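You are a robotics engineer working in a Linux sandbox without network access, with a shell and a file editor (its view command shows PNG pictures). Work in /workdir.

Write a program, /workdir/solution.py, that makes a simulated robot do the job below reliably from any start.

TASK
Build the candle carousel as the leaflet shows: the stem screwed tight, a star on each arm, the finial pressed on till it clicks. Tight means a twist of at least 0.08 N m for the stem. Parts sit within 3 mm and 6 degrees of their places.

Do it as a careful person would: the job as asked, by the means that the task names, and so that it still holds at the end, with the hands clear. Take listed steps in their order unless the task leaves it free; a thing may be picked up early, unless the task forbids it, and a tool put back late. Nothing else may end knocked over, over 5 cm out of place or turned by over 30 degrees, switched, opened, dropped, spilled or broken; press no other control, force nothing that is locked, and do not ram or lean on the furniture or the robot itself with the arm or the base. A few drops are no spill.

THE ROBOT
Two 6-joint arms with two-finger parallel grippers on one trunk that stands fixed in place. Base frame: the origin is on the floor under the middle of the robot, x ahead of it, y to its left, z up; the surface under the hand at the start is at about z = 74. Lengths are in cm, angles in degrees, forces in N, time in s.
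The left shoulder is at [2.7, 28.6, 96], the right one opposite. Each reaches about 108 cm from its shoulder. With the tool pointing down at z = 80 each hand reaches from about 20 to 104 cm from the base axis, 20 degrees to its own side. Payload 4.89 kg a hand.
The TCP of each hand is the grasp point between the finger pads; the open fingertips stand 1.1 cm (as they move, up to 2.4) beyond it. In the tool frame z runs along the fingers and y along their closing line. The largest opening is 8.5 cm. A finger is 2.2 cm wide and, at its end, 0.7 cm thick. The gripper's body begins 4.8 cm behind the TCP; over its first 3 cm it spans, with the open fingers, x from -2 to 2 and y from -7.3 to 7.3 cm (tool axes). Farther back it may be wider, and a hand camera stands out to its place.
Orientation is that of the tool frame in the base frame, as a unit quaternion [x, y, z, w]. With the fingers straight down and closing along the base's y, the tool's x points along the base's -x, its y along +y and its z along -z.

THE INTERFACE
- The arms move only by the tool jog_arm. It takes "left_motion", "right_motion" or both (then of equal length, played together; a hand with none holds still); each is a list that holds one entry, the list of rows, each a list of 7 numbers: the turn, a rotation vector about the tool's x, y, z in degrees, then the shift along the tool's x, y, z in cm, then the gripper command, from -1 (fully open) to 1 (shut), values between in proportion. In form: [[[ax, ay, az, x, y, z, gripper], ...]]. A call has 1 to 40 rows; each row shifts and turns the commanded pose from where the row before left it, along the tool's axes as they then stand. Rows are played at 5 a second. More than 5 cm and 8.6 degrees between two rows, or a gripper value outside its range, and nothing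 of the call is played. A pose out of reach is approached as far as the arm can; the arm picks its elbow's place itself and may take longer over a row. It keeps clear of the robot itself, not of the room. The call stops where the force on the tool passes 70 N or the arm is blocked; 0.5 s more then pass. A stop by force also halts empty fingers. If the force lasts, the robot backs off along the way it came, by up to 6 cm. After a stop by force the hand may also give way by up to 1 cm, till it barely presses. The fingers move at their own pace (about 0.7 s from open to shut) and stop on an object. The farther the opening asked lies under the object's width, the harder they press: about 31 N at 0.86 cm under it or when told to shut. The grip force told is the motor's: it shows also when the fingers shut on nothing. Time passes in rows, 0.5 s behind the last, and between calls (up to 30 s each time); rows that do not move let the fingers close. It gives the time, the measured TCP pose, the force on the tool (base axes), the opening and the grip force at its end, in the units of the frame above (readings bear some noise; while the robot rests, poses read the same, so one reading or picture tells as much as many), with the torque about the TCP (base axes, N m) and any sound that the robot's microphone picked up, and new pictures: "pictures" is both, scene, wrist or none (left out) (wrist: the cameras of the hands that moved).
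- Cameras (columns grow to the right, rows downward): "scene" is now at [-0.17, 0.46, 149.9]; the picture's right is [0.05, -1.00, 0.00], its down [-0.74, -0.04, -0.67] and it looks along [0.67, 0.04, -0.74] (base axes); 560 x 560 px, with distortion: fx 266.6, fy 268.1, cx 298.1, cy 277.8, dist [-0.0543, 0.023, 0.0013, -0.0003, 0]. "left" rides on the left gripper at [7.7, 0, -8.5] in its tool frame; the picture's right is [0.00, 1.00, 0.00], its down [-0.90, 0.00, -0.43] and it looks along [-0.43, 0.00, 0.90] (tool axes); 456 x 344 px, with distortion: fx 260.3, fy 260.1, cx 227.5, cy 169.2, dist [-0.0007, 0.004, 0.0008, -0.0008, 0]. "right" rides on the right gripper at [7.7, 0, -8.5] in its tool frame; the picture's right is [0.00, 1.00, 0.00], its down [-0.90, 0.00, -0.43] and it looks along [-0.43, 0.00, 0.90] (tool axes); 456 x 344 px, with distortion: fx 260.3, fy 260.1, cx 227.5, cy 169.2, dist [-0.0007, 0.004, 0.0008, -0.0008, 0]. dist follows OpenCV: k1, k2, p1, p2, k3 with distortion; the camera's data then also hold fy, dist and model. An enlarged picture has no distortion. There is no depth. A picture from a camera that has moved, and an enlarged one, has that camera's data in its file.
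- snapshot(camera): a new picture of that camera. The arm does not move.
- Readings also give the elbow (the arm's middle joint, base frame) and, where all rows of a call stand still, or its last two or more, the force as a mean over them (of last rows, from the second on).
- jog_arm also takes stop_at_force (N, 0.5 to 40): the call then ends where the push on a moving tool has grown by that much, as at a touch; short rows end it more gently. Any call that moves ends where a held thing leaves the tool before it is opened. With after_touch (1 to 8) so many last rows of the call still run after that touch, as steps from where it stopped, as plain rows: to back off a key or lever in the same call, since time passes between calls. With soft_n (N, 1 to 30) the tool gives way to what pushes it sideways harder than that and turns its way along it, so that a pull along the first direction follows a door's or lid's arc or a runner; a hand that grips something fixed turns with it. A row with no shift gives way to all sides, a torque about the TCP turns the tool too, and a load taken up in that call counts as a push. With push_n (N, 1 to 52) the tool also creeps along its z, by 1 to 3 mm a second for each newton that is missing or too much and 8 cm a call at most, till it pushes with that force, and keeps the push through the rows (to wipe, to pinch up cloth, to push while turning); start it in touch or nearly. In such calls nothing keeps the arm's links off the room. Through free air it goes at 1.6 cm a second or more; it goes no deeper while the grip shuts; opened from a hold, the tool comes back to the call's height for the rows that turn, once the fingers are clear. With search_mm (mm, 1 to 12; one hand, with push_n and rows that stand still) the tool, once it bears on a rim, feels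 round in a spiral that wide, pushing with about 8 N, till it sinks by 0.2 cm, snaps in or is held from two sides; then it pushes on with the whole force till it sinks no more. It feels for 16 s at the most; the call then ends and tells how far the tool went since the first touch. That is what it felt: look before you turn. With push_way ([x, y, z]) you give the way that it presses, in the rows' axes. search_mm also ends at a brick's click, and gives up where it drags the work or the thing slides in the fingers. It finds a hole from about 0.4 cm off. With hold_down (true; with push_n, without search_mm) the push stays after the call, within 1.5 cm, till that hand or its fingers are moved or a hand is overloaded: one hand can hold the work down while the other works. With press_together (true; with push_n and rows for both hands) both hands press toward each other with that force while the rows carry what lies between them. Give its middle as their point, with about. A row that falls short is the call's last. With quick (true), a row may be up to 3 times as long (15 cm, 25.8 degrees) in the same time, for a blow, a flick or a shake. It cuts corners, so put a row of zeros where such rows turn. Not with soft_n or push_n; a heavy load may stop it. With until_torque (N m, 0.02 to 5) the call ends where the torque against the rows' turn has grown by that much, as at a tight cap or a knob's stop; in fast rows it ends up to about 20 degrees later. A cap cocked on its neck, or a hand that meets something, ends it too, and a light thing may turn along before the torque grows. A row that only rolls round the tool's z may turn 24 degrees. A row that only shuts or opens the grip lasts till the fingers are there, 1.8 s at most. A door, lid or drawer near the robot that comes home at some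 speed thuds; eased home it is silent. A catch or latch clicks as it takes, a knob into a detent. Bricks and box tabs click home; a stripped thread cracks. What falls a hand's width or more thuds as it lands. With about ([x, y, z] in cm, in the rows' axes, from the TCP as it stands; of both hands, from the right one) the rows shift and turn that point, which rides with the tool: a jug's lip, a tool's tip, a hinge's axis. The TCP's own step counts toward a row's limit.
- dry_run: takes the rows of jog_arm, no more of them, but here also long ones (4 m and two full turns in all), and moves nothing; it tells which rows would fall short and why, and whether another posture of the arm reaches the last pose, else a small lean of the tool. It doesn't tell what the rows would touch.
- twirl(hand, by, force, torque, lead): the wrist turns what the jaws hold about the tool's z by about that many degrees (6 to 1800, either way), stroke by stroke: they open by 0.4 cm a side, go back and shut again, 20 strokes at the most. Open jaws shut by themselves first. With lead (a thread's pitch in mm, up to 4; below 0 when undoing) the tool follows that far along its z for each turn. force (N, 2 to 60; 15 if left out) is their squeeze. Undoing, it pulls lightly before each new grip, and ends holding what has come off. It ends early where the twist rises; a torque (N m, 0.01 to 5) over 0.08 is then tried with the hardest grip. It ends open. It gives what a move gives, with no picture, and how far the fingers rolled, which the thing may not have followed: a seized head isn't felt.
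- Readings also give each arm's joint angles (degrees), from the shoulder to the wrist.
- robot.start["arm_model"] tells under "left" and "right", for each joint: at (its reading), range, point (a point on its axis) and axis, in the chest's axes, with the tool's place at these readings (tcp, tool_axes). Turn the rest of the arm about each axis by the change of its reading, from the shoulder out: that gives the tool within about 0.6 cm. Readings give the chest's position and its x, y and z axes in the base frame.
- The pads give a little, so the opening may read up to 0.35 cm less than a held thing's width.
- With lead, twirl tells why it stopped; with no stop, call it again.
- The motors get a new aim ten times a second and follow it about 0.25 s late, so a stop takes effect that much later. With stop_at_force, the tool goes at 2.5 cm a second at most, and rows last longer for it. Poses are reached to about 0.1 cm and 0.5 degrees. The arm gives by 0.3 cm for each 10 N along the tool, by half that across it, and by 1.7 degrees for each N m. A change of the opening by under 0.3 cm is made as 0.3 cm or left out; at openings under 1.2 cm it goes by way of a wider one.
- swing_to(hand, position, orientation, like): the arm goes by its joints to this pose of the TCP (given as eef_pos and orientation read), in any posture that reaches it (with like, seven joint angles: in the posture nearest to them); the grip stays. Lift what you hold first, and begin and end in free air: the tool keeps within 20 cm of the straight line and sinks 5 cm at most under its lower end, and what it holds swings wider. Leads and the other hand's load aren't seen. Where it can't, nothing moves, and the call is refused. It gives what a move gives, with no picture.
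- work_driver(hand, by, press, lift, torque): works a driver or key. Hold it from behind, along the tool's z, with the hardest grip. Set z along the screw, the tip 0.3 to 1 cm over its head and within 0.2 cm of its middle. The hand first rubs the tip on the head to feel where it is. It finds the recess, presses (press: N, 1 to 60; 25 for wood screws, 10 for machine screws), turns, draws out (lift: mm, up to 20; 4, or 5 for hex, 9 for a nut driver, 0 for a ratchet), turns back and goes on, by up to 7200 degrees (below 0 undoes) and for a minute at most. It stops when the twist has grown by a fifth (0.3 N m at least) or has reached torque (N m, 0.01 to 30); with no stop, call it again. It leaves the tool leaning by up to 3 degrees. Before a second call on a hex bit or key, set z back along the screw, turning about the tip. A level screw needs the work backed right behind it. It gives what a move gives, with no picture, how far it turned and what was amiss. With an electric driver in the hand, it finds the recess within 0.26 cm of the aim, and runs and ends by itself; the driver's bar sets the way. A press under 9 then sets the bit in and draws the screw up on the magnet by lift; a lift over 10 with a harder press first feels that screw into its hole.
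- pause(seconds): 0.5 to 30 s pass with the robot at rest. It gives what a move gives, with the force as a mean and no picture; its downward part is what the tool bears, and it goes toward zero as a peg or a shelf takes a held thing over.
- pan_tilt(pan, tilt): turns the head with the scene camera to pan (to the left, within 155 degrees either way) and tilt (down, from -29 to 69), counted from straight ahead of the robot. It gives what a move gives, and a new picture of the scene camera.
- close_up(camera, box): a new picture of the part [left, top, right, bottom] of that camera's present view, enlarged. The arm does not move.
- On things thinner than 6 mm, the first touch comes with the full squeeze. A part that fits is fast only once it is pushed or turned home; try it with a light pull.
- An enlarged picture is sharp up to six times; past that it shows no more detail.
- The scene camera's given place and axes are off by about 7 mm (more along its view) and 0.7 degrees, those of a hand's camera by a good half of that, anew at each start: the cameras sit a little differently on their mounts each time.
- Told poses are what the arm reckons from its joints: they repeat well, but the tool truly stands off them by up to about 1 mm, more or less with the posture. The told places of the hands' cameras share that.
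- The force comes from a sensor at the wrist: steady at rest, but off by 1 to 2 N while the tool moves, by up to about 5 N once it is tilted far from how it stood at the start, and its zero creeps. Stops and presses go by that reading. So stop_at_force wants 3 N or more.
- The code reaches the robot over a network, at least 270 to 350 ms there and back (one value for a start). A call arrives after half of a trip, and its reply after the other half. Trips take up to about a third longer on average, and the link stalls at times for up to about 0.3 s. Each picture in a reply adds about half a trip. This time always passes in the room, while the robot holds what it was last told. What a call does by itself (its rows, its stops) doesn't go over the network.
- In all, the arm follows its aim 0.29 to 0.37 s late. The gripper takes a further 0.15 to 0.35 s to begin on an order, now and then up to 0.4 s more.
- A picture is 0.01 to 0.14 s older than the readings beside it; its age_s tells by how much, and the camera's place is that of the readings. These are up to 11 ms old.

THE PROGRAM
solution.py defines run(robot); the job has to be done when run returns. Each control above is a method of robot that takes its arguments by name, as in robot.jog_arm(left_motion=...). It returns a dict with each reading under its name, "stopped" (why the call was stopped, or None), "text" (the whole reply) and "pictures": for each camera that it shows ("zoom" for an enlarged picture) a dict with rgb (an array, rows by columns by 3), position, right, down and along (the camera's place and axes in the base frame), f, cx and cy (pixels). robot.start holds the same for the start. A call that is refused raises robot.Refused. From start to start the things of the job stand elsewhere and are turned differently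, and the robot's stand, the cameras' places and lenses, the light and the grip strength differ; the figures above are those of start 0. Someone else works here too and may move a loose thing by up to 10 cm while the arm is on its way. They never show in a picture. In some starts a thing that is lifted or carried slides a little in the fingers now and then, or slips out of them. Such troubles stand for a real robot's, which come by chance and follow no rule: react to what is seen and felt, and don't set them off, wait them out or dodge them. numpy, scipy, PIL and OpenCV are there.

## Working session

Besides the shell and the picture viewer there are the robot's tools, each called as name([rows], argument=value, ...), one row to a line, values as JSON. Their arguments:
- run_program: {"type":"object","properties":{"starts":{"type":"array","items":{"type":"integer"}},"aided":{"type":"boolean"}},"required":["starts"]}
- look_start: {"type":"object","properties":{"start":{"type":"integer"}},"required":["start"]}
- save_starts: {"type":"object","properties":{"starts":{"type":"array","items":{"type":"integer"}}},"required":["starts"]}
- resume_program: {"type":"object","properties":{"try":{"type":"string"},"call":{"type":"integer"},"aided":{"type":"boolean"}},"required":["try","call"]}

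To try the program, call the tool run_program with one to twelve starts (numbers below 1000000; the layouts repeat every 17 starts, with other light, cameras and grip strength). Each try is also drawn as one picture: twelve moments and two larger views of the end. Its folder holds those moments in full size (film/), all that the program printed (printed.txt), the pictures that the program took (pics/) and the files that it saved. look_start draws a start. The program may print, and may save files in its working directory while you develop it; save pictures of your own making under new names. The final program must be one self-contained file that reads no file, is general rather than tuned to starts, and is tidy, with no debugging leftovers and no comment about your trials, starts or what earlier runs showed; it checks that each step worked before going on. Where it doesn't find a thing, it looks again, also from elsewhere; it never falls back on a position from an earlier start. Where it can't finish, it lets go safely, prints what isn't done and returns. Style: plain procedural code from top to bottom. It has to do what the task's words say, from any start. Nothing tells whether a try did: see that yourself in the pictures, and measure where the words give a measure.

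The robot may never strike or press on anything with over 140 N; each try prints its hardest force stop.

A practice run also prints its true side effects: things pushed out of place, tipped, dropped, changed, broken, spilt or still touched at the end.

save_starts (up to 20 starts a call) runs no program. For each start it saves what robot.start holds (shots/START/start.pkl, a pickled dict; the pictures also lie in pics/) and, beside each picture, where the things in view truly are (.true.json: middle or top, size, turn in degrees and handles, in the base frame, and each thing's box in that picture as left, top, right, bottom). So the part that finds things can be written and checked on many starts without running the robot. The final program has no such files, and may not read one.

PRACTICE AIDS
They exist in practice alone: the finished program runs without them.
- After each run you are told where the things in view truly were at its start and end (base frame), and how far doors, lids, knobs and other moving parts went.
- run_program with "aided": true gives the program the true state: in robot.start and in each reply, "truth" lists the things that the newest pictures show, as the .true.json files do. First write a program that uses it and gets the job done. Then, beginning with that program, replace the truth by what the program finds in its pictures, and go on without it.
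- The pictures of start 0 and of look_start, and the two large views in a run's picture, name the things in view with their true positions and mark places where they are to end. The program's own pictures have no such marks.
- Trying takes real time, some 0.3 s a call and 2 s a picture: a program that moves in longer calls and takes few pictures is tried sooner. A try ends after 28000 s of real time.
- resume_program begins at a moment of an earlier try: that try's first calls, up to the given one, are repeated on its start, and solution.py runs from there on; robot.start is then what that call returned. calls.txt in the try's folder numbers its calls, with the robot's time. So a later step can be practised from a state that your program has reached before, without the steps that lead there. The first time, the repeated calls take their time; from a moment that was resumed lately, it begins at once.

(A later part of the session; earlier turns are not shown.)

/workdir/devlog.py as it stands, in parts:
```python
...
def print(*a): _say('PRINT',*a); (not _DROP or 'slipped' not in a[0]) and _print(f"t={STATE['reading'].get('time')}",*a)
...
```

run_program(starts=[99,100,101,102,103,104,105,106,107,108,109,110], aided=false)

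```text
start 99: the program ran to its end; ended at 789 s after 331 calls; force stops 0; side effects: none; picture: runs/038_start99/film.png
truly, at the start (base frame, cm): carousel base middle [89.6, -7.6, 75.3], turned -100.0 degrees; red tea light middle [76.2, -20.1, 74.7], turned 174.0 degrees; red tea light middle [86.8, -25.5, 74.7], turned 166.0 degrees; red tea light middle [88.4, -32.3, 74.7], turned 164.0 degrees; three-armed crown middle [76.8, 23.3, 76.1], turned -113.0 degrees; star charm middle [97.1, -27.9, 78.9], turned 177.0 degrees; star charm middle [96.7, -34.9, 78.9], turned 177.0 degrees; star charm middle [96.3, -41.9, 78.9], turned 177.0 degrees; fan wheel middle [83.0, 33.7, 76.4], turned -113.0 degrees; stem middle [74.3, 13.5, 82.7], turned 157.0 degrees; finial middle [74.6, -36.9, 75.3], turned -153.0 degrees; peg board middle [78.6, 23.6, 75.4], turned -113.0 degrees
truly, at the end (base frame, cm): carousel base middle [71.1, -2.1, 75.3], turned -100.0 degrees; red tea light middle [68.3, -5.6, 75.6], turned -167.0 degrees; red tea light middle [69.7, 2.0, 75.6], turned -128.0 degrees; red tea light middle [75.5, -3.0, 75.6], turned -175.0 degrees; three-armed crown middle [69.5, -1.8, 86.5], turned -100.0 degrees; star charm middle [73.3, -8.3, 84.7], turned -71.0 degrees; star charm middle [64.7, -0.9, 84.7], turned 169.0 degrees; star charm middle [75.3, 2.9, 84.7], turned 50.0 degrees; fan wheel middle [71.1, -2.1, 88.6], turned -144.0 degrees; stem middle [71.1, -2.1, 83.2], turned 147.0 degrees; finial middle [71.1, -2.1, 91.2], turned -133.0 degrees; peg board middle [78.6, 23.6, 75.4], turned -113.0 degrees; star stand middle [96.9, -34.9, 77.6], turned -93.0 degrees
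Setback: the tea light was not where the fingers came down.
Setback: the fan slipped out of the fingers.
The carousel is built.

start 100: the program ran to its end; ended at 914 s after 355 calls; force stops 0; side effects: none; picture: runs/038_start100/film.png
truly, at the start (base frame, cm): carousel base middle [86.7, -7.3, 75.3], turned -73.0 degrees; red tea light middle [76.5, -20.2, 74.7], turned -170.0 degrees; red tea light middle [80.1, -28.0, 74.7], turned 171.0 degrees; red tea light middle [72.5, -33.8, 74.7], turned 157.0 degrees; three-armed crown middle [82.7, 18.8, 76.1], turned -103.0 degrees; star charm middle [92.3, -24.0, 78.9], turned 180.0 degrees; star charm middle [92.3, -31.0, 78.9], turned 180.0 degrees; star charm middle [92.3, -38.0, 78.9], turned 180.0 degrees; fan wheel middle [87.0, 30.1, 76.4], turned -103.0 degrees; stem middle [82.0, 8.7, 82.7], turned 167.0 degrees; finial middle [88.2, -46.0, 75.3], turned -157.0 degrees; peg board middle [84.5, 19.4, 75.4], turned -103.0 degrees
truly, at the end (base frame, cm): carousel base middle [71.4, -2.0, 75.3], turned -80.0 degrees; red tea light middle [69.8, -6.1, 75.6], turned -145.0 degrees; red tea light middle [75.7, -1.2, 75.6], turned -165.0 degrees; red tea light middle [68.5, 1.4, 75.6], turned 151.0 degrees; three-armed crown middle [69.8, -2.3, 86.5], turned -80.0 degrees; star charm middle [75.6, -7.0, 84.7], turned -50.0 degrees; star charm middle [64.9, -3.1, 84.7], turned -172.0 degrees; star charm middle [73.6, 4.2, 84.7], turned 70.0 degrees; fan wheel middle [71.4, -2.0, 88.6], turned -124.0 degrees; stem middle [71.4, -2.0, 83.2], turned 162.0 degrees; finial middle [71.4, -2.0, 91.2], turned -145.0 degrees; peg board middle [84.5, 19.4, 75.4], turned -103.0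 degrees; star stand middle [92.5, -31.0, 77.6], turned -90.0 degrees
Setback: the star slipped out of the fingers.
The carousel is built.

start 101: the program ran to its end; ended at 740 s after 280 calls; force stops 0; side effects: none; picture: runs/038_start101/film.png
truly, at the start (base frame, cm): carousel base middle [91.0, -9.3, 75.3], turned -92.0 degrees; red tea light middle [75.4, -11.8, 74.7], turned -145.0 degrees; red tea light middle [80.5, -27.6, 74.7], turned 171.0 degrees; red tea light middle [83.9, -21.3, 74.7], turned 163.0 degrees; three-armed crown middle [83.6, 22.4, 76.1], turned -119.0 degrees; star charm middle [98.4, -24.3, 78.9], turned 167.0 degrees; star charm middle [96.8, -31.1, 78.9], turned 167.0 degrees; star charm middle [95.1, -37.9, 78.9], turned 167.0 degrees; fan wheel middle [90.8, 32.2, 76.4], turned -119.0 degrees; stem middle [80.2, 12.9, 82.7], turned 151.0 degrees; finial middle [97.9, -45.8, 75.3], turned -160.0 degrees
truly, at the end (base frame, cm): carousel base middle [72.2, 0.4, 75.3], turned -92.0 degrees; red tea light middle [70.2, 4.4, 75.6], turned -177.0 degrees; red tea light middle [76.6, 0.2, 75.6], turned -161.0 degrees; red tea light middle [69.9, -3.3, 75.6], turned -169.0 degrees; three-armed crown middle [70.6, 0.5, 86.5], turned -92.0 degrees; star charm middle [75.3, -5.3, 84.7], turned -63.0 degrees; star charm middle [65.7, 0.7, 84.7], turned 177.0 degrees; star charm middle [75.7, 6.0, 84.7], turned 58.0 degrees; fan wheel middle [72.2, 0.4, 88.6], turned -136.0 degrees; stem middle [72.2, 0.4, 83.2], turned 155.0 degrees; finial middle [72.2, 0.4, 91.2], turned -102.0 degrees; peg board middle [85.5, 22.5, 75.4], turned -119.0 degrees; star stand middle [96.9, -31.1, 77.6], turned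 -103.0 degrees
The carousel is built.

start 102: the program ran to its end; ended at 656 s after 273 calls; force stops 0; side effects: none; picture: runs/038_start102/film.png
truly, at the start (base frame, cm): carousel base middle [92.1, -2.8, 75.3], turned -89.0 degrees; red tea light middle [74.1, -16.7, 74.7], turned 152.0 degrees; red tea light middle [79.8, -24.3, 74.7], turned -152.0 degrees; red tea light middle [72.0, -29.3, 74.7], turned 176.0 degrees; three-armed crown middle [80.8, 22.2, 76.1], turned -93.0 degrees; star charm middle [92.9, -17.5, 78.9], turned -175.0 degrees; star charm middle [93.5, -24.5, 78.9], turned -175.0 degrees; star charm middle [94.0, -31.5, 78.9], turned -175.0 degrees; fan wheel middle [83.1, 34.1, 76.4], turned -93.0 degrees; stem middle [81.9, 12.2, 82.7], turned 177.0 degrees; finial middle [78.0, -40.1, 75.3], turned 167.0 degrees; peg board middle [82.5, 23.1, 75.4], turned -93.0 degrees; star stand middle [93.7, -24.5, 77.6], turned -85.0 degrees
truly, at the end (base frame, cm): carousel base middle [71.4, -2.0, 75.3], turned -89.0 degrees; red tea light middle [75.8, -1.9, 75.6], turned 152.0 degrees; red tea light middle [69.1, 1.8, 75.6], turned -166.0 degrees; red tea light middle [69.3, -5.8, 75.6], turned -169.0 degrees; three-armed crown middle [69.8, -2.0, 86.5], turned -88.0 degrees; star charm middle [74.8, -7.5, 84.7], turned -58.0 degrees; star charm middle [64.8, -2.2, 84.7], turned -180.0 degrees; star charm middle [74.5, 3.8, 84.7], turned 61.0 degrees; fan wheel middle [71.3, -2.0, 88.6], turned -118.0 degrees; stem middle [71.4, -2.0, 83.2], turned 166.0 degrees; finial middle [71.4, -2.0, 91.2], turned -162.0 degrees; peg board middle [82.5, 23.1, 75.4], turned -93.0 degrees; star stand middle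 [93.7, -24.5, 77.6], turned -85.0 degrees
The carousel is built.

start 103: the program ran to its end; ended at 738 s after 299 calls; force stops 0; side effects: none; picture: runs/038_start103/film.png
truly, at the start (base frame, cm): carousel base middle [87.9, -5.4, 75.3], turned -94.0 degrees; red tea light middle [72.3, -13.8, 74.7], turned 173.0 degrees; red tea light middle [85.0, -19.2, 74.7], turned -149.0 degrees; red tea light middle [83.7, -28.8, 74.7], turned 174.0 degrees; three-armed crown middle [89.6, 23.4, 76.1], turned -111.0 degrees; star charm middle [94.5, -18.7, 78.9], turned 180.0 degrees; star charm middle [94.4, -25.7, 78.9], turned 180.0 degrees; star charm middle [94.4, -32.7, 78.9], turned 180.0 degrees; fan wheel middle [95.3, 34.1, 76.4], turned -111.0 degrees; stem middle [87.5, 13.5, 82.7], turned 159.0 degrees; finial middle [94.0, -41.5, 75.3], turned -171.0 degrees; star stand middle [94.6, -25.7, 77.6], turned -90.0 degrees
truly, at the end (base frame, cm): carousel base middle [71.4, -2.1, 75.3], turned -97.0 degrees; red tea light middle [68.8, -5.6, 75.6], turned -179.0 degrees; red tea light middle [69.8, 1.9, 75.6], turned -85.0 degrees; red tea light middle [75.8, -2.7, 75.6], turned -162.0 degrees; three-armed crown middle [69.9, -1.8, 86.5], turned -99.0 degrees; star charm middle [73.8, -8.2, 84.7], turned -68.0 degrees; star charm middle [65.0, -1.1, 84.7], turned 171.0 degrees; star charm middle [75.5, 3.1, 84.7], turned 50.0 degrees; fan wheel middle [71.5, -2.1, 88.6], turned -143.0 degrees; stem middle [71.4, -2.1, 83.2], turned 153.0 degrees; finial middle [71.4, -2.1, 91.2], turned -143.0 degrees; peg board middle [91.4, 23.8, 75.4], turned -111.0 degrees; star stand middle [94.6, -25.7, 77.6], turned -90.0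 degrees
The carousel is built.

start 104: the program ran to its end; ended at 924 s after 366 calls; force stops 0; side effects: none; picture: runs/038_start104/film.png
truly, at the start (base frame, cm): carousel base middle [87.7, -7.7, 75.3], turned -76.0 degrees; red tea light middle [73.9, -14.0, 74.7], turned -162.0 degrees; red tea light middle [76.3, -24.8, 74.7], turned 169.0 degrees; red tea light middle [83.9, -35.4, 74.7], turned 169.0 degrees; three-armed crown middle [92.4, 24.7, 76.1], turned -102.0 degrees; star charm middle [94.1, -24.4, 78.9], turned -169.0 degrees; star charm middle [95.4, -31.3, 78.9], turned -169.0 degrees; star charm middle [96.7, -38.2, 78.9], turned -169.0 degrees; fan wheel middle [96.3, 36.2, 76.4], turned -102.0 degrees; stem middle [91.9, 14.6, 82.7], turned 168.0 degrees; finial middle [76.0, -42.6, 75.3], turned 159.0 degrees; star stand middle [95.6, -31.3, 77.6], turned -79.0 degrees
truly, at the end (base frame, cm): carousel base middle [71.2, -0.8, 75.3], turned -76.0 degrees; red tea light middle [75.4, 0.1, 75.6], turned -148.0 degrees; red tea light middle [68.3, 2.4, 75.6], turned 169.0 degrees; red tea light middle [70.0, -5.0, 75.6], turned -162.0 degrees; three-armed crown middle [69.6, -1.2, 86.5], turned -76.0 degrees; star charm middle [75.7, -5.5, 84.7], turned -47.0 degrees; star charm middle [64.8, -2.3, 84.7], turned -167.0 degrees; star charm middle [73.1, 5.5, 84.7], turned 74.0 degrees; fan wheel middle [71.2, -0.8, 88.6], turned -121.0 degrees; stem middle [71.2, -0.8, 83.2], turned 168.0 degrees; finial middle [71.2, -0.8, 91.2], turned -157.0 degrees; peg board middle [94.1, 25.4, 75.4], turned -102.0 degrees; star stand middle [95.6, -31.3, 77.6], turned -79.0 degrees
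Setback: the star slipped out of the fingers.
Setback: the star slipped out of the fingers.
The carousel is built.

start 105: the program ran to its end; ended at 705 s after 289 calls; force stops 0; side effects: none; picture: runs/038_start105/film.png
truly, at the start (base frame, cm): carousel base middle [85.6, -3.9, 75.3], turned -65.0 degrees; red tea light middle [75.8, -19.1, 74.7], turned 153.0 degrees; red tea light middle [76.1, -26.0, 74.7], turned 164.0 degrees; red tea light middle [75.8, -37.3, 74.7], turned -145.0 degrees; three-armed crown middle [89.3, 24.1, 76.1], turned -64.0 degrees; star charm middle [94.9, -27.5, 78.9], turned 167.0 degrees; star charm middle [93.4, -34.3, 78.9], turned 167.0 degrees; star charm middle [91.8, -41.1, 78.9], turned 167.0 degrees; fan wheel middle [85.6, 35.6, 76.4], turned -64.0 degrees; stem middle [95.1, 15.8, 82.7], turned -154.0 degrees; peg board middle [90.3, 25.7, 75.4], turned -64.0 degrees
truly, at the end (base frame, cm): carousel base middle [71.2, -2.1, 75.3], turned -69.0 degrees; red tea light middle [70.4, -6.5, 75.6], turned 173.0 degrees; red tea light middle [75.3, -0.5, 75.6], turned -145.0 degrees; red tea light middle [67.8, 0.8, 75.6], turned -139.0 degrees; three-armed crown middle [69.7, -2.6, 86.5], turned -69.0 degrees; star charm middle [76.2, -6.2, 84.7], turned -40.0 degrees; star charm middle [65.0, -4.3, 84.7], turned -160.0 degrees; star charm middle [72.2, 4.4, 84.7], turned 80.0 degrees; fan wheel middle [71.2, -2.0, 88.6], turned -99.0 degrees; stem middle [71.2, -2.1, 83.2], turned -163.0 degrees; finial middle [71.2, -2.1, 91.2], turned -157.0 degrees; peg board middle [90.3, 25.7, 75.4], turned -64.0 degrees; star stand middle [93.5, -34.3, 77.6], turned -103.0 degrees
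The carousel is built.

start 106: the program ran to its end; ended at 901 s after 407 calls; force stops 0; side effects: none; picture: runs/038_start106/film.png
truly, at the start (base frame, cm): carousel base middle [88.6, -3.5, 75.3], turned -77.0 degrees; red tea light middle [71.6, -14.9, 74.7], turned -145.0 degrees; red tea light middle [80.8, -27.5, 74.7], turned -163.0 degrees; red tea light middle [71.4, -32.5, 74.7], turned 154.0 degrees; three-armed crown middle [82.1, 21.2, 76.1], turned -100.0 degrees; star charm middle [95.3, -22.3, 78.9], turned 177.0 degrees; star charm middle [94.9, -29.3, 78.9], turned 177.0 degrees; star charm middle [94.5, -36.3, 78.9], turned 177.0 degrees; fan wheel middle [85.7, 32.8, 76.4], turned -100.0 degrees; stem middle [82.0, 11.1, 82.7], turned 170.0 degrees; finial middle [87.2, -46.0, 75.3], turned 148.0 degrees; peg board middle [83.9, 21.9, 75.4], turned -100.0 degrees; star stand middle [95.1, -29.3, 77.6], turned -93.0 degrees
truly, at the end (base frame, cm): carousel base middle [71.2, -2.1, 75.3], turned -77.0 degrees; red tea light middle [68.2, 1.1, 75.6], turned -162.0 degrees; red tea light middle [75.5, -1.2, 75.6], turned -141.0 degrees; red tea light middle [69.9, -6.3, 75.6], turned -178.0 degrees; three-armed crown middle [69.6, -2.4, 86.5], turned -78.0 degrees; star charm middle [75.6, -7.0, 84.7], turned -48.0 degrees; star charm middle [64.8, -3.5, 84.7], turned -169.0 degrees; star charm middle [73.2, 4.2, 84.7], turned 74.0 degrees; fan wheel middle [71.2, -2.1, 88.6], turned -123.0 degrees; stem middle [71.2, -2.1, 83.2], turned 170.0 degrees; finial middle [71.2, -2.1, 91.2], turned -175.0 degrees; peg board middle [83.9, 21.9, 75.4], turned -100.0 degrees; star stand middle [95.0, -29.3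, 77.6], turned -93.0 degrees
Setback: the finial would not go on.
The carousel is built.

start 107: the program ran to its end; ended at 802 s after 327 calls; force stops 0; side effects: none; picture: runs/038_start107/film.png
truly, at the start (base frame, cm): carousel base middle [88.8, -4.9, 75.3], turned -83.0 degrees; red tea light middle [72.6, -10.2, 74.7], turned 165.0 degrees; red tea light middle [73.0, -23.8, 74.7], turned 178.0 degrees; red tea light middle [81.1, -31.6, 74.7], turned -180.0 degrees; three-armed crown middle [75.7, 20.8, 76.1], turned -96.0 degrees; star charm middle [91.3, -23.2, 78.9], turned -178.0 degrees; star charm middle [91.5, -30.2, 78.9], turned -178.0 degrees; star charm middle [91.8, -37.2, 78.9], turned -178.0 degrees; fan wheel middle [78.5, 32.5, 76.4], turned -96.0 degrees; stem middle [76.2, 10.7, 82.7], turned 174.0 degrees; finial middle [78.6, -44.1, 75.3], turned 157.0 degrees; peg board middle [77.4, 21.6, 75.4], turned -96.0 degrees; star stand middle [91.7, -30.2, 77.6], turned -88.0 degrees
truly, at the end (base frame, cm): carousel base middle [74.3, 0.2, 75.3], turned -83.0 degrees; red tea light middle [72.7, -3.9, 75.6], turned 124.0 degrees; red tea light middle [71.7, 3.7, 75.6], turned 170.0 degrees; red tea light middle [78.7, 0.7, 75.6], turned -157.0 degrees; three-armed crown middle [72.7, 0.0, 86.5], turned -83.0 degrees; star charm middle [78.3, -5.1, 84.7], turned -54.0 degrees; star charm middle [67.8, -0.5, 84.7], turned -175.0 degrees; star charm middle [76.9, 6.3, 84.7], turned 68.0 degrees; fan wheel middle [74.3, 0.2, 88.6], turned -128.0 degrees; stem middle [74.3, 0.2, 83.2], turned 170.0 degrees; finial middle [74.3, 0.2, 91.2], turned 168.0 degrees; peg board middle [77.4, 21.6, 75.4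], turned -96.0 degrees; star stand middle [91.7, -30.2, 77.6], turned -88.0 degrees
Setback: the finial slipped out of the fingers.
The carousel is built.

start 108: the program ran to its end; ended at 712 s after 290 calls; force stops 0; side effects: none; picture: runs/038_start108/film.png
truly, at the start (base frame, cm): carousel base middle [87.1, -4.4, 75.3], turned -65.0 degrees; red tea light middle [81.9, -18.1, 74.7], turned -161.0 degrees; red tea light middle [77.0, -24.5, 74.7], turned -174.0 degrees; red tea light middle [84.0, -24.6, 74.7], turned -158.0 degrees; three-armed crown middle [82.8, 19.8, 76.1], turned -96.0 degrees; star charm middle [93.8, -28.7, 78.9], turned -175.0 degrees; star charm middle [94.5, -35.6, 78.9], turned -175.0 degrees; star charm middle [95.1, -42.6, 78.9], turned -175.0 degrees; fan wheel middle [85.7, 31.5, 76.4], turned -96.0 degrees; stem middle [83.3, 9.6, 82.7], turned 174.0 degrees; peg board middle [84.5, 20.6, 75.4], turned -96.0 degrees
truly, at the end (base frame, cm): carousel base middle [71.3, -2.1, 75.3], turned -65.0 degrees; red tea light middle [67.7, 0.5, 75.6], turned -166.0 degrees; red tea light middle [70.9, -6.4, 75.6], turned 165.0 degrees; red tea light middle [75.3, -0.3, 75.6], turned -119.0 degrees; three-armed crown middle [69.9, -2.7, 86.5], turned -66.0 degrees; star charm middle [76.6, -5.9, 84.7], turned -35.0 degrees; star charm middle [65.3, -4.7, 84.7], turned -155.0 degrees; star charm middle [72.0, 4.5, 84.7], turned 86.0 degrees; fan wheel middle [71.3, -2.0, 88.6], turned -126.0 degrees; stem middle [71.3, -2.1, 83.2], turned 169.0 degrees; finial middle [71.3, -2.1, 91.2], turned -167.0 degrees; peg board middle [84.5, 20.6, 75.4], turned -96.0 degrees; star stand middle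 [94.6, -35.6, 77.6], turned -85.0 degrees
The carousel is built.

start 109: the program ran to its end; ended at 769 s after 317 calls; force stops 0; side effects: none; picture: runs/038_start109/film.png
truly, at the start (base frame, cm): carousel base middle [88.9, -5.7, 75.3], turned -114.0 degrees; red tea light middle [75.5, -13.9, 74.7], turned -155.0 degrees; red tea light middle [83.3, -27.4, 74.7], turned -168.0 degrees; red tea light middle [74.5, -35.3, 74.7], turned 165.0 degrees; three-armed crown middle [90.4, 23.1, 76.1], turned -66.0 degrees; star charm middle [93.9, -21.4, 78.9], turned -179.0 degrees; star charm middle [94.1, -28.4, 78.9], turned -179.0 degrees; star charm middle [94.2, -35.4, 78.9], turned -179.0 degrees; fan wheel middle [87.1, 34.7, 76.4], turned -66.0 degrees; stem middle [95.9, 14.6, 82.7], turned -156.0 degrees; finial middle [88.7, -42.3, 75.3], turned 153.0 degrees; star stand middle [94.2, -28.4, 77.6], turned -89.0 degrees
truly, at the end (base frame, cm): carousel base middle [71.2, -2.0, 75.3], turned -116.0 degrees; red tea light middle [75.1, -3.9, 75.6], turned -151.0 degrees; red tea light middle [70.9, 2.4, 75.6], turned -126.0 degrees; red tea light middle [67.5, -4.5, 75.6], turned -175.0 degrees; three-armed crown middle [69.8, -1.2, 86.5], turned -116.0 degrees; star charm middle [71.6, -8.5, 84.7], turned -86.0 degrees; star charm middle [65.3, 1.0, 84.7], turned 153.0 degrees; star charm middle [76.7, 1.7, 84.7], turned 32.0 degrees; fan wheel middle [71.2, -2.0, 88.6], turned -101.0 degrees; stem middle [71.2, -2.0, 83.2], turned -165.0 degrees; finial middle [71.2, -2.0, 91.2], turned -172.0 degrees; peg board middle [91.5, 24.7, 75.4], turned -66.0 degrees; star stand middle [94.2, -28.4, 77.6], turned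 -89.0 degrees
Setback: the tea light was not where the fingers came down.
The carousel is built.

start 110: the program ran to its end; ended at 950 s after 350 calls; force stops 0; side effects: none; picture: runs/038_start110/film.png
truly, at the start (base frame, cm): carousel base middle [85.4, -4.6, 75.3], turned -91.0 degrees; red tea light middle [79.4, -18.9, 74.7], turned 174.0 degrees; red tea light middle [86.5, -27.0, 74.7], turned 165.0 degrees; red tea light middle [70.6, -21.8, 74.7], turned -149.0 degrees; three-armed crown middle [91.2, 23.5, 76.1], turned -114.0 degrees; star charm middle [99.1, -22.9, 78.9], turned 166.0 degrees; star charm middle [97.4, -29.7, 78.9], turned 166.0 degrees; star charm middle [95.6, -36.5, 78.9], turned 166.0 degrees; fan wheel middle [97.5, 33.8, 76.4], turned -114.0 degrees; stem middle [88.5, 13.7, 82.7], turned 156.0 degrees; finial middle [85.2, -43.2, 75.3], turned -173.0 degrees
truly, at the end (base frame, cm): carousel base middle [71.3, -2.1, 75.3], turned -91.0 degrees; red tea light middle [69.0, -5.8, 75.6], turned 172.0 degrees; red tea light middle [75.7, -2.2, 75.6], turned 180.0 degrees; red tea light middle [69.2, 1.7, 75.6], turned -166.0 degrees; three-armed crown middle [69.7, -2.0, 86.5], turned -91.0 degrees; star charm middle [74.5, -7.8, 84.7], turned -61.0 degrees; star charm middle [64.8, -2.0, 84.7], turned 179.0 degrees; star charm middle [74.7, 3.6, 84.7], turned 60.0 degrees; fan wheel middle [71.3, -2.0, 88.6], turned -150.0 degrees; stem middle [71.3, -2.1, 83.2], turned 140.0 degrees; finial middle [71.3, -2.1, 91.2], turned -143.0 degrees; peg board middle [93.0, 23.8, 75.4], turned -114.0 degrees; star stand middle [97.5, -29.7, 77.6], turned -104.0 degrees
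Setback: the star slipped out of the fingers.
Setback: the star slipped out of the fingers.
The carousel is built.
```

View /workdir/runs/038_start106/film.png

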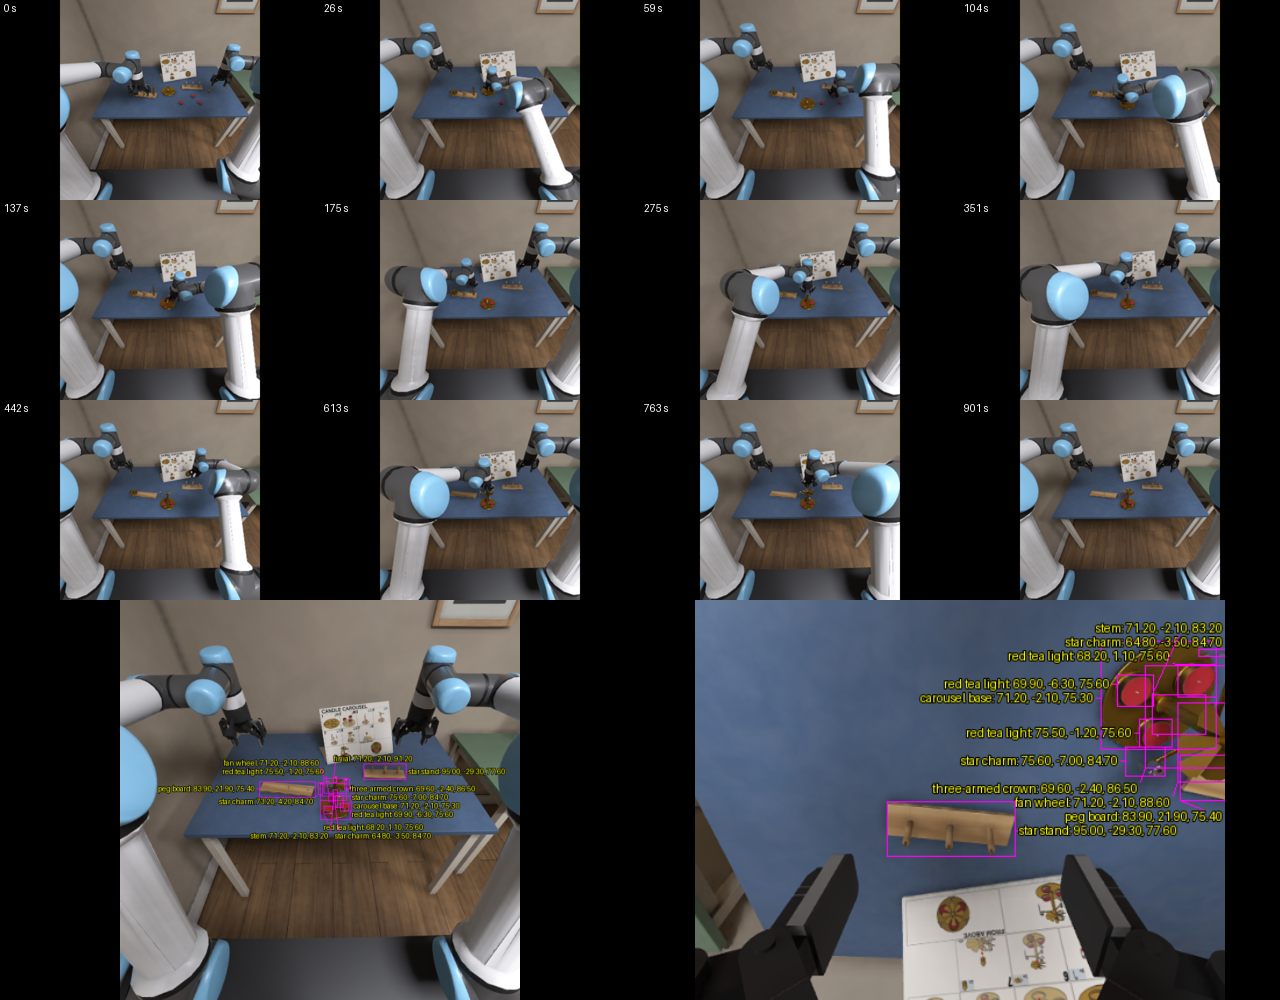

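```bash
cd /workdir; ls runs/038_start106/pics | tail -70 | grep png | tr '\n' ' '; tail -150 runs/038_start106/calls.txt | awk '{printf "%s:%s:%s ", $1,$2,substr($4,1,5)}'; cat t_pics.py
```

```text
383_zoom.png 384_zoom.png 387_zoom.png 390_zoom.png 391_zoom.png 392_zoom.png 397_zoom.png 400_zoom.png 401_zoom.png 402_zoom.png 409_zoom.png 410_zoom.png 411_zoom.png 415_left.png 416_right.png 418_zoom.png 419_zoom.png 420_zoom.png 424_left.png 425_right.png 427_zoom.png 428_zoom.png 430_zoom.png 434_left.png 435_right.png 437_zoom.png 438_zoom.png 439_zoom.png 441_zoom.png 442_zoom.png 443_zoom.png 447_left.png 448_right.png 450_zoom.png 451_zoom.png 258:631.8:close 259:634.2:jog_a 260:636.8:jog_a 261:637.1:close 262:639.5:jog_a 263:641.2:jog_a 264:650.7:jog_a 265:653.1:jog_a 266:653.4:close 267:654.6:close 268:655.1:close 269:658.5:jog_a 270:661.2:jog_a 271:661.5:close 272:664.2:jog_a 273:666.1:jog_a 274:666.4:close 275:667.5:close 276:668.0:close 277:671.6:jog_a 278:673.0:jog_a 279:674.3:jog_a 280:675.7:jog_a 281:677.1:jog_a 282:679.5:jog_a 283:679.9:close 284:682.6:jog_a 285:684.5:jog_a 286:684.8:close 287:686.0:close 288:686.5:close 289:690.1:jog_a 290:692.5:jog_a 291:692.8:close 292:695.6:jog_a 293:697.5:jog_a 294:697.8:close 295:698.9:close 296:699.4:close 297:703.0:jog_a 298:704.3:jog_a 299:705.7:jog_a 300:707.1:jog_a 301:708.4:jog_a 302:711.0:jog_a 303:711.3:close 304:714.0:jog_a 305:715.9:jog_a 306:716.2:close 307:717.3:close 308:717.8:close 309:721.3:jog_a 310:723.8:jog_a 311:724.1:close 312:726.8:jog_a 313:728.8:jog_a 314:729.1:close 315:730.2:close 316:730.7:close 317:734.3:jog_a 318:735.7:jog_a 319:737.0:jog_a 320:738.4:jog_a 321:739.8:jog_a 322:742.1:jog_a 323:742.5:close 324:745.2:jog_a 325:747.0:jog_a 326:747.3:close 327:748.4:close 328:748.9:close 329:752.4:jog_a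 330:753.8:jog_a 331:755.2:jog_a 332:756.5:jog_a 333:757.9:jog_a 334:760.4:jog_a 335:760.7:close 336:763.5:jog_a 337:765.3:jog_a 338:765.6:close 339:766.8:close 340:767.3:close 341:770.7:jog_a 342:773.0:jog_a 343:773.4:close 344:776.1:jog_a 345:777.9:jog_a 346:778.2:close 347:779.4:close 348:780.0:close 349:783.5:jog_a 350:784.8:jog_a 351:786.2:jog_a 352:790.3:jog_a 353:790.6:close 354:793.1:jog_a 355:795.1:jog_a 356:795.4:close 357:796.4:close 358:797.5:close 359:799.7:jog_a 360:801.4:jog_a 361:806.9:jog_a 362:808.5:jog_a 363:810.5:jog_a 364:810.8:close 365:812.0:close 366:812.5:close 367:816.1:jog_a 368:817.5:jog_a 369:818.9:jog_a 370:819.2:snaps 371:819.7:snaps 372:828.1:jog_a 373:828.4:close 374:832.0:close 375:832.9:close 376:841.8:jog_a 377:843.1:jog_a 378:844.5:jog_a 379:844.8:snaps 380:845.3:snaps 381:848.7:jog_a 382:849.0:close 383:852.7:close 384:853.9:close 385:858.2:jog_a 386:859.6:jog_a 387:860.9:jog_a 388:861.2:snaps 389:861.7:snaps 390:867.5:jog_a 391:867.8:close 392:873.2:close 393:874.3:close 394:881.1:jog_a 395:881.4:close 396:882.5:close 397:883.0:close 398:886.6:jog_a 399:888.0:jog_a 400:889.4:jog_a 401:889.7:snaps 402:890.2:snaps 403:894.0:jog_a 404:894.3:close 405:895.5:close 406:899.5:jog_a 407:901.0:jog_a import sys,cv2,numpy as np,glob
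run=sys.argv[1]; ims=[]
for n in sys.argv[2:]:
    f=glob.glob(f'runs/{run}/pics/{int(n):03d}_*.png')[0]; im=cv2.imread(f); im=cv2.resize(im,(456,344)); cv2.putText(im,n,(5,20),0,0.7,(0,255,255),2); ims.append(im)
while len(ims)%3: ims.append(0*ims[0])
cv2.imwrite('v/show.png',np.vstack([np.hstack(ims[i:i+3]) for i in range(0,len(ims),3)]))
```

```bash
cd /workdir; ls runs/038_start106/pics | grep png | awk -F_ '$1>=270' | tr '\n' ' '; cat runs/038_start106/pics/392_zoom.json | head -c 600; ls runs/038_start106
```

```text
270_zoom.png 271_zoom.png 272_zoom.png 279_zoom.png 282_zoom.png 285_zoom.png 288_zoom.png 292_zoom.png 295_left.png 296_right.png 298_zoom.png 301_zoom.png 307_zoom.png 308_zoom.png 309_zoom.png 312_zoom.png 315_zoom.png 316_zoom.png 317_zoom.png 324_zoom.png 327_zoom.png 328_zoom.png 330_zoom.png 333_zoom.png 336_zoom.png 337_zoom.png 338_zoom.png 345_zoom.png 348_zoom.png 349_zoom.png 350_zoom.png 354_zoom.png 357_zoom.png 358_zoom.png 359_zoom.png 366_zoom.png 369_zoom.png 370_zoom.png 371_zoom.png 378_zoom.png 382_zoom.png 383_zoom.png 384_zoom.png 387_zoom.png 390_zoom.png 391_zoom.png 392_zoom.png 397_zoom.png 400_zoom.png 401_zoom.png 402_zoom.png 409_zoom.png 410_zoom.png 411_zoom.png 415_left.png 416_right.png 418_zoom.png 419_zoom.png 420_zoom.png 424_left.png 425_right.png 427_zoom.png 428_zoom.png 430_zoom.png 434_left.png 435_right.png 437_zoom.png 438_zoom.png 439_zoom.png 441_zoom.png 442_zoom.png 443_zoom.png 447_left.png 448_right.png 450_zoom.png 451_zoom.png {"position": [62.12, -6.81, 103.0], "right": [-0.4604, 0.8877, -0.0103], "down": [0.6593, 0.3497, 0.6656], "along": [0.5944, 0.2997, -0.7462], "f": 1022.0, "cx": 226.0, "cy": -41.4, "age_s": 0.099}calls.txt
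film
film.png
pics
printed.txt
solution.py
```

```bash
cd /workdir; python3 t_pics.py 038_start106 307 308 309 312 315 317 324 333 345 397 400 402
```

```text
(no output)
```

View /workdir/v/show.png

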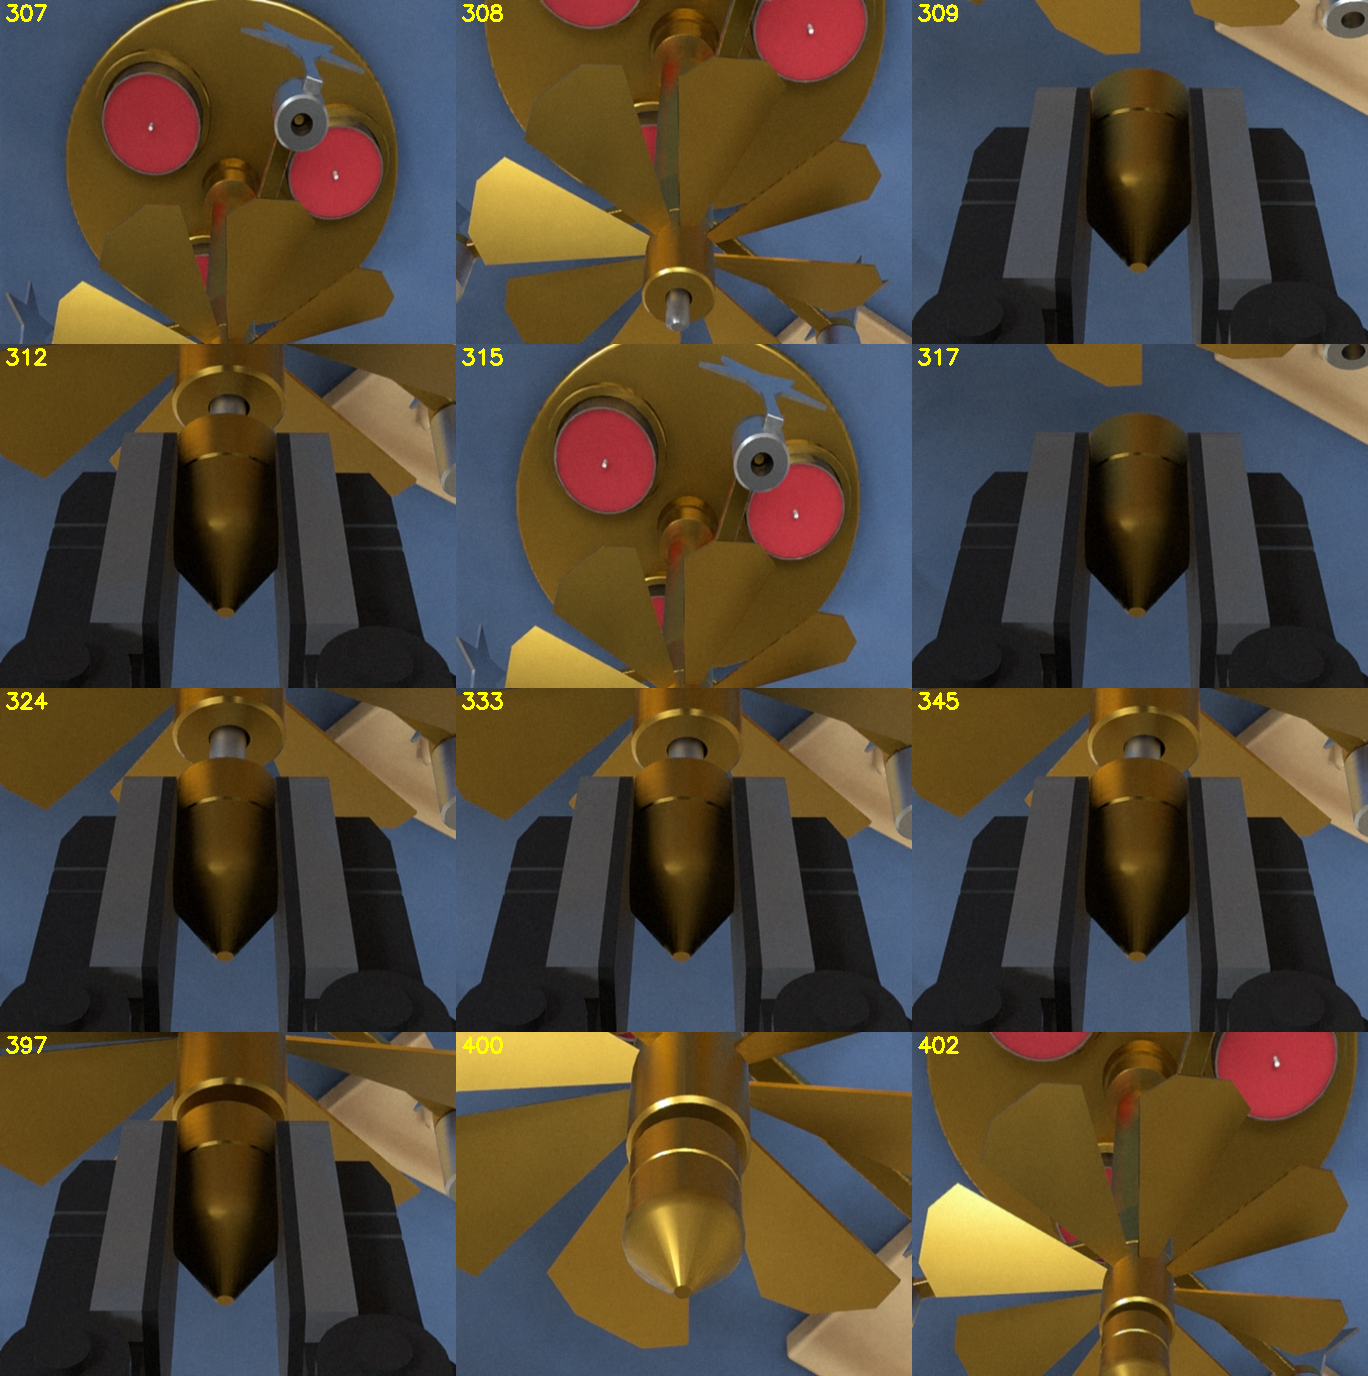

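```bash
cd /workdir; cmp solution.py runs/038_start110/solution.py && echo same-as-tested; grep -n -i "open(\|pickle\|truth\|debug\|trial\|TODO\|imwrite\|^import\|^from\|print(" solution.py; awk 'length>120' solution.py | wc -l; echo ---; grep -n "#" solution.py | grep -v -- "-----" | cut -c1-150; python3 - <<'E'
import ast,re
s=open('/workdir/solution.py').read(); t=ast.parse(s)
print('unused:',[n.name for n in t.body if isinstance(n,ast.FunctionDef) and len(re.findall(r'\b'+n.name+r'\b',s))<2])
E
```

```text
same-as-tested
8:from contextlib import suppress
9:from itertools import product
11:import cv2
12:import numpy as np
13:from numpy.linalg import inv, norm
14:from scipy.spatial.transform import Rotation
1577:            print(f"Setback: {trouble}.")
1801:            print(f"The {hand} hand stays where it is: {trouble}.")
1832:        print("The carousel is built.")
1834:        print("Not done:", ", ".join(name for name, _ in steps))
0
---
20:# What the program knows as it goes: the robot, its last reading, and where things are.
102:# A shape stands on its origin. Its edges are rings (x, y, z, radius), the sides of round
103:# walls (x, y, z0, r0, z1, r1) and lines; solids (x, y, inner, outer, z0, z1) hide edges.
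197:# The seats of the tea lights on the base, and of the stars on the crown.
201:# For each kind of part: the hand that takes it, its width in the fingers, the height on it
202:# of the pads' lowest corner, after what turn it looks the same (period; 0 if it is round) and
203:# fits again (pitch), how high over the table it waits, how far it slides onto its seat, and
204:# at what tilts it can lie.
224:# Where a lying part can be gripped at need: a point on it, across (0) or along (90) it, the
225:# width there, and how much that grip is to be avoided.
333:        # Edges that fall together count once.
374:        # Seen edge on, a star fits any straight edge, so its sleeve has to show as well.
447:    # A fit that rests on part of the outline only is shaken loose by small turns.
471:# A chart is the table seen from above, at some height, in cells of CELL cm.
480:    # The colour cast of the camera is taken out by the blue table, which fills the near half of the view.
761:        # Held aslant, its heavy foot sags between the pads.
790:        # A post or a hanging star stays in the way of what lies at its foot.
1018:        # The carousel hides most of it, so the last measure stands.
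1028:        # One camera tells the distance of a slim part poorly, so that is kept unless another fits clearly better.
1205:# How much wider than a part the fingers open for it.
1208:# How far aside of, below and above its seat a part may seem to be when it is in it.
1440:        # Others of its kind go first then, which makes room.
1652:    # The pads of a weak grip slip short of the higher twist.
1808:        "reading": robot.start,                 # the latest readings
1809:        "mount": {},                            # each camera's pose in its tool frame
1810:        "asked": dict.fromkeys(HANDS, OPEN),    # the opening that each hand was told
1811:        "held": dict.fromkeys(HANDS),           # each hand's load: its kind and its pose in the tool frame
1812:        "gripped": {},                          # each hand's opening when it took that load
1813:        "at work": None,                        # the hand that is not parked
1814:        "loose": [],                            # kinds and poses of the things that wait on the table
1815:        "peg board": [],                        # the board on which stem, crown and fan wait
1816:        "base": None,                           # the pose of the base
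1817:        "built": [],                            # kinds and poses of the parts on the base, in its frame
1818:        "tight": False,                         # whether the stem has been screwed tight
1819:        "missed grips": [],                     # tool poses at which a grip did not work out
1820:        "views before": [],                     # the views of the table at the start of this step
1821:        "taken": [],                            # kinds and poses of the parts reached for in this step
1822:        "mishaps": [],                          # where the hands were at the setbacks of this step
1823:        "left at": None,                        # where the part in work was last known to be
unused: ['run']
```

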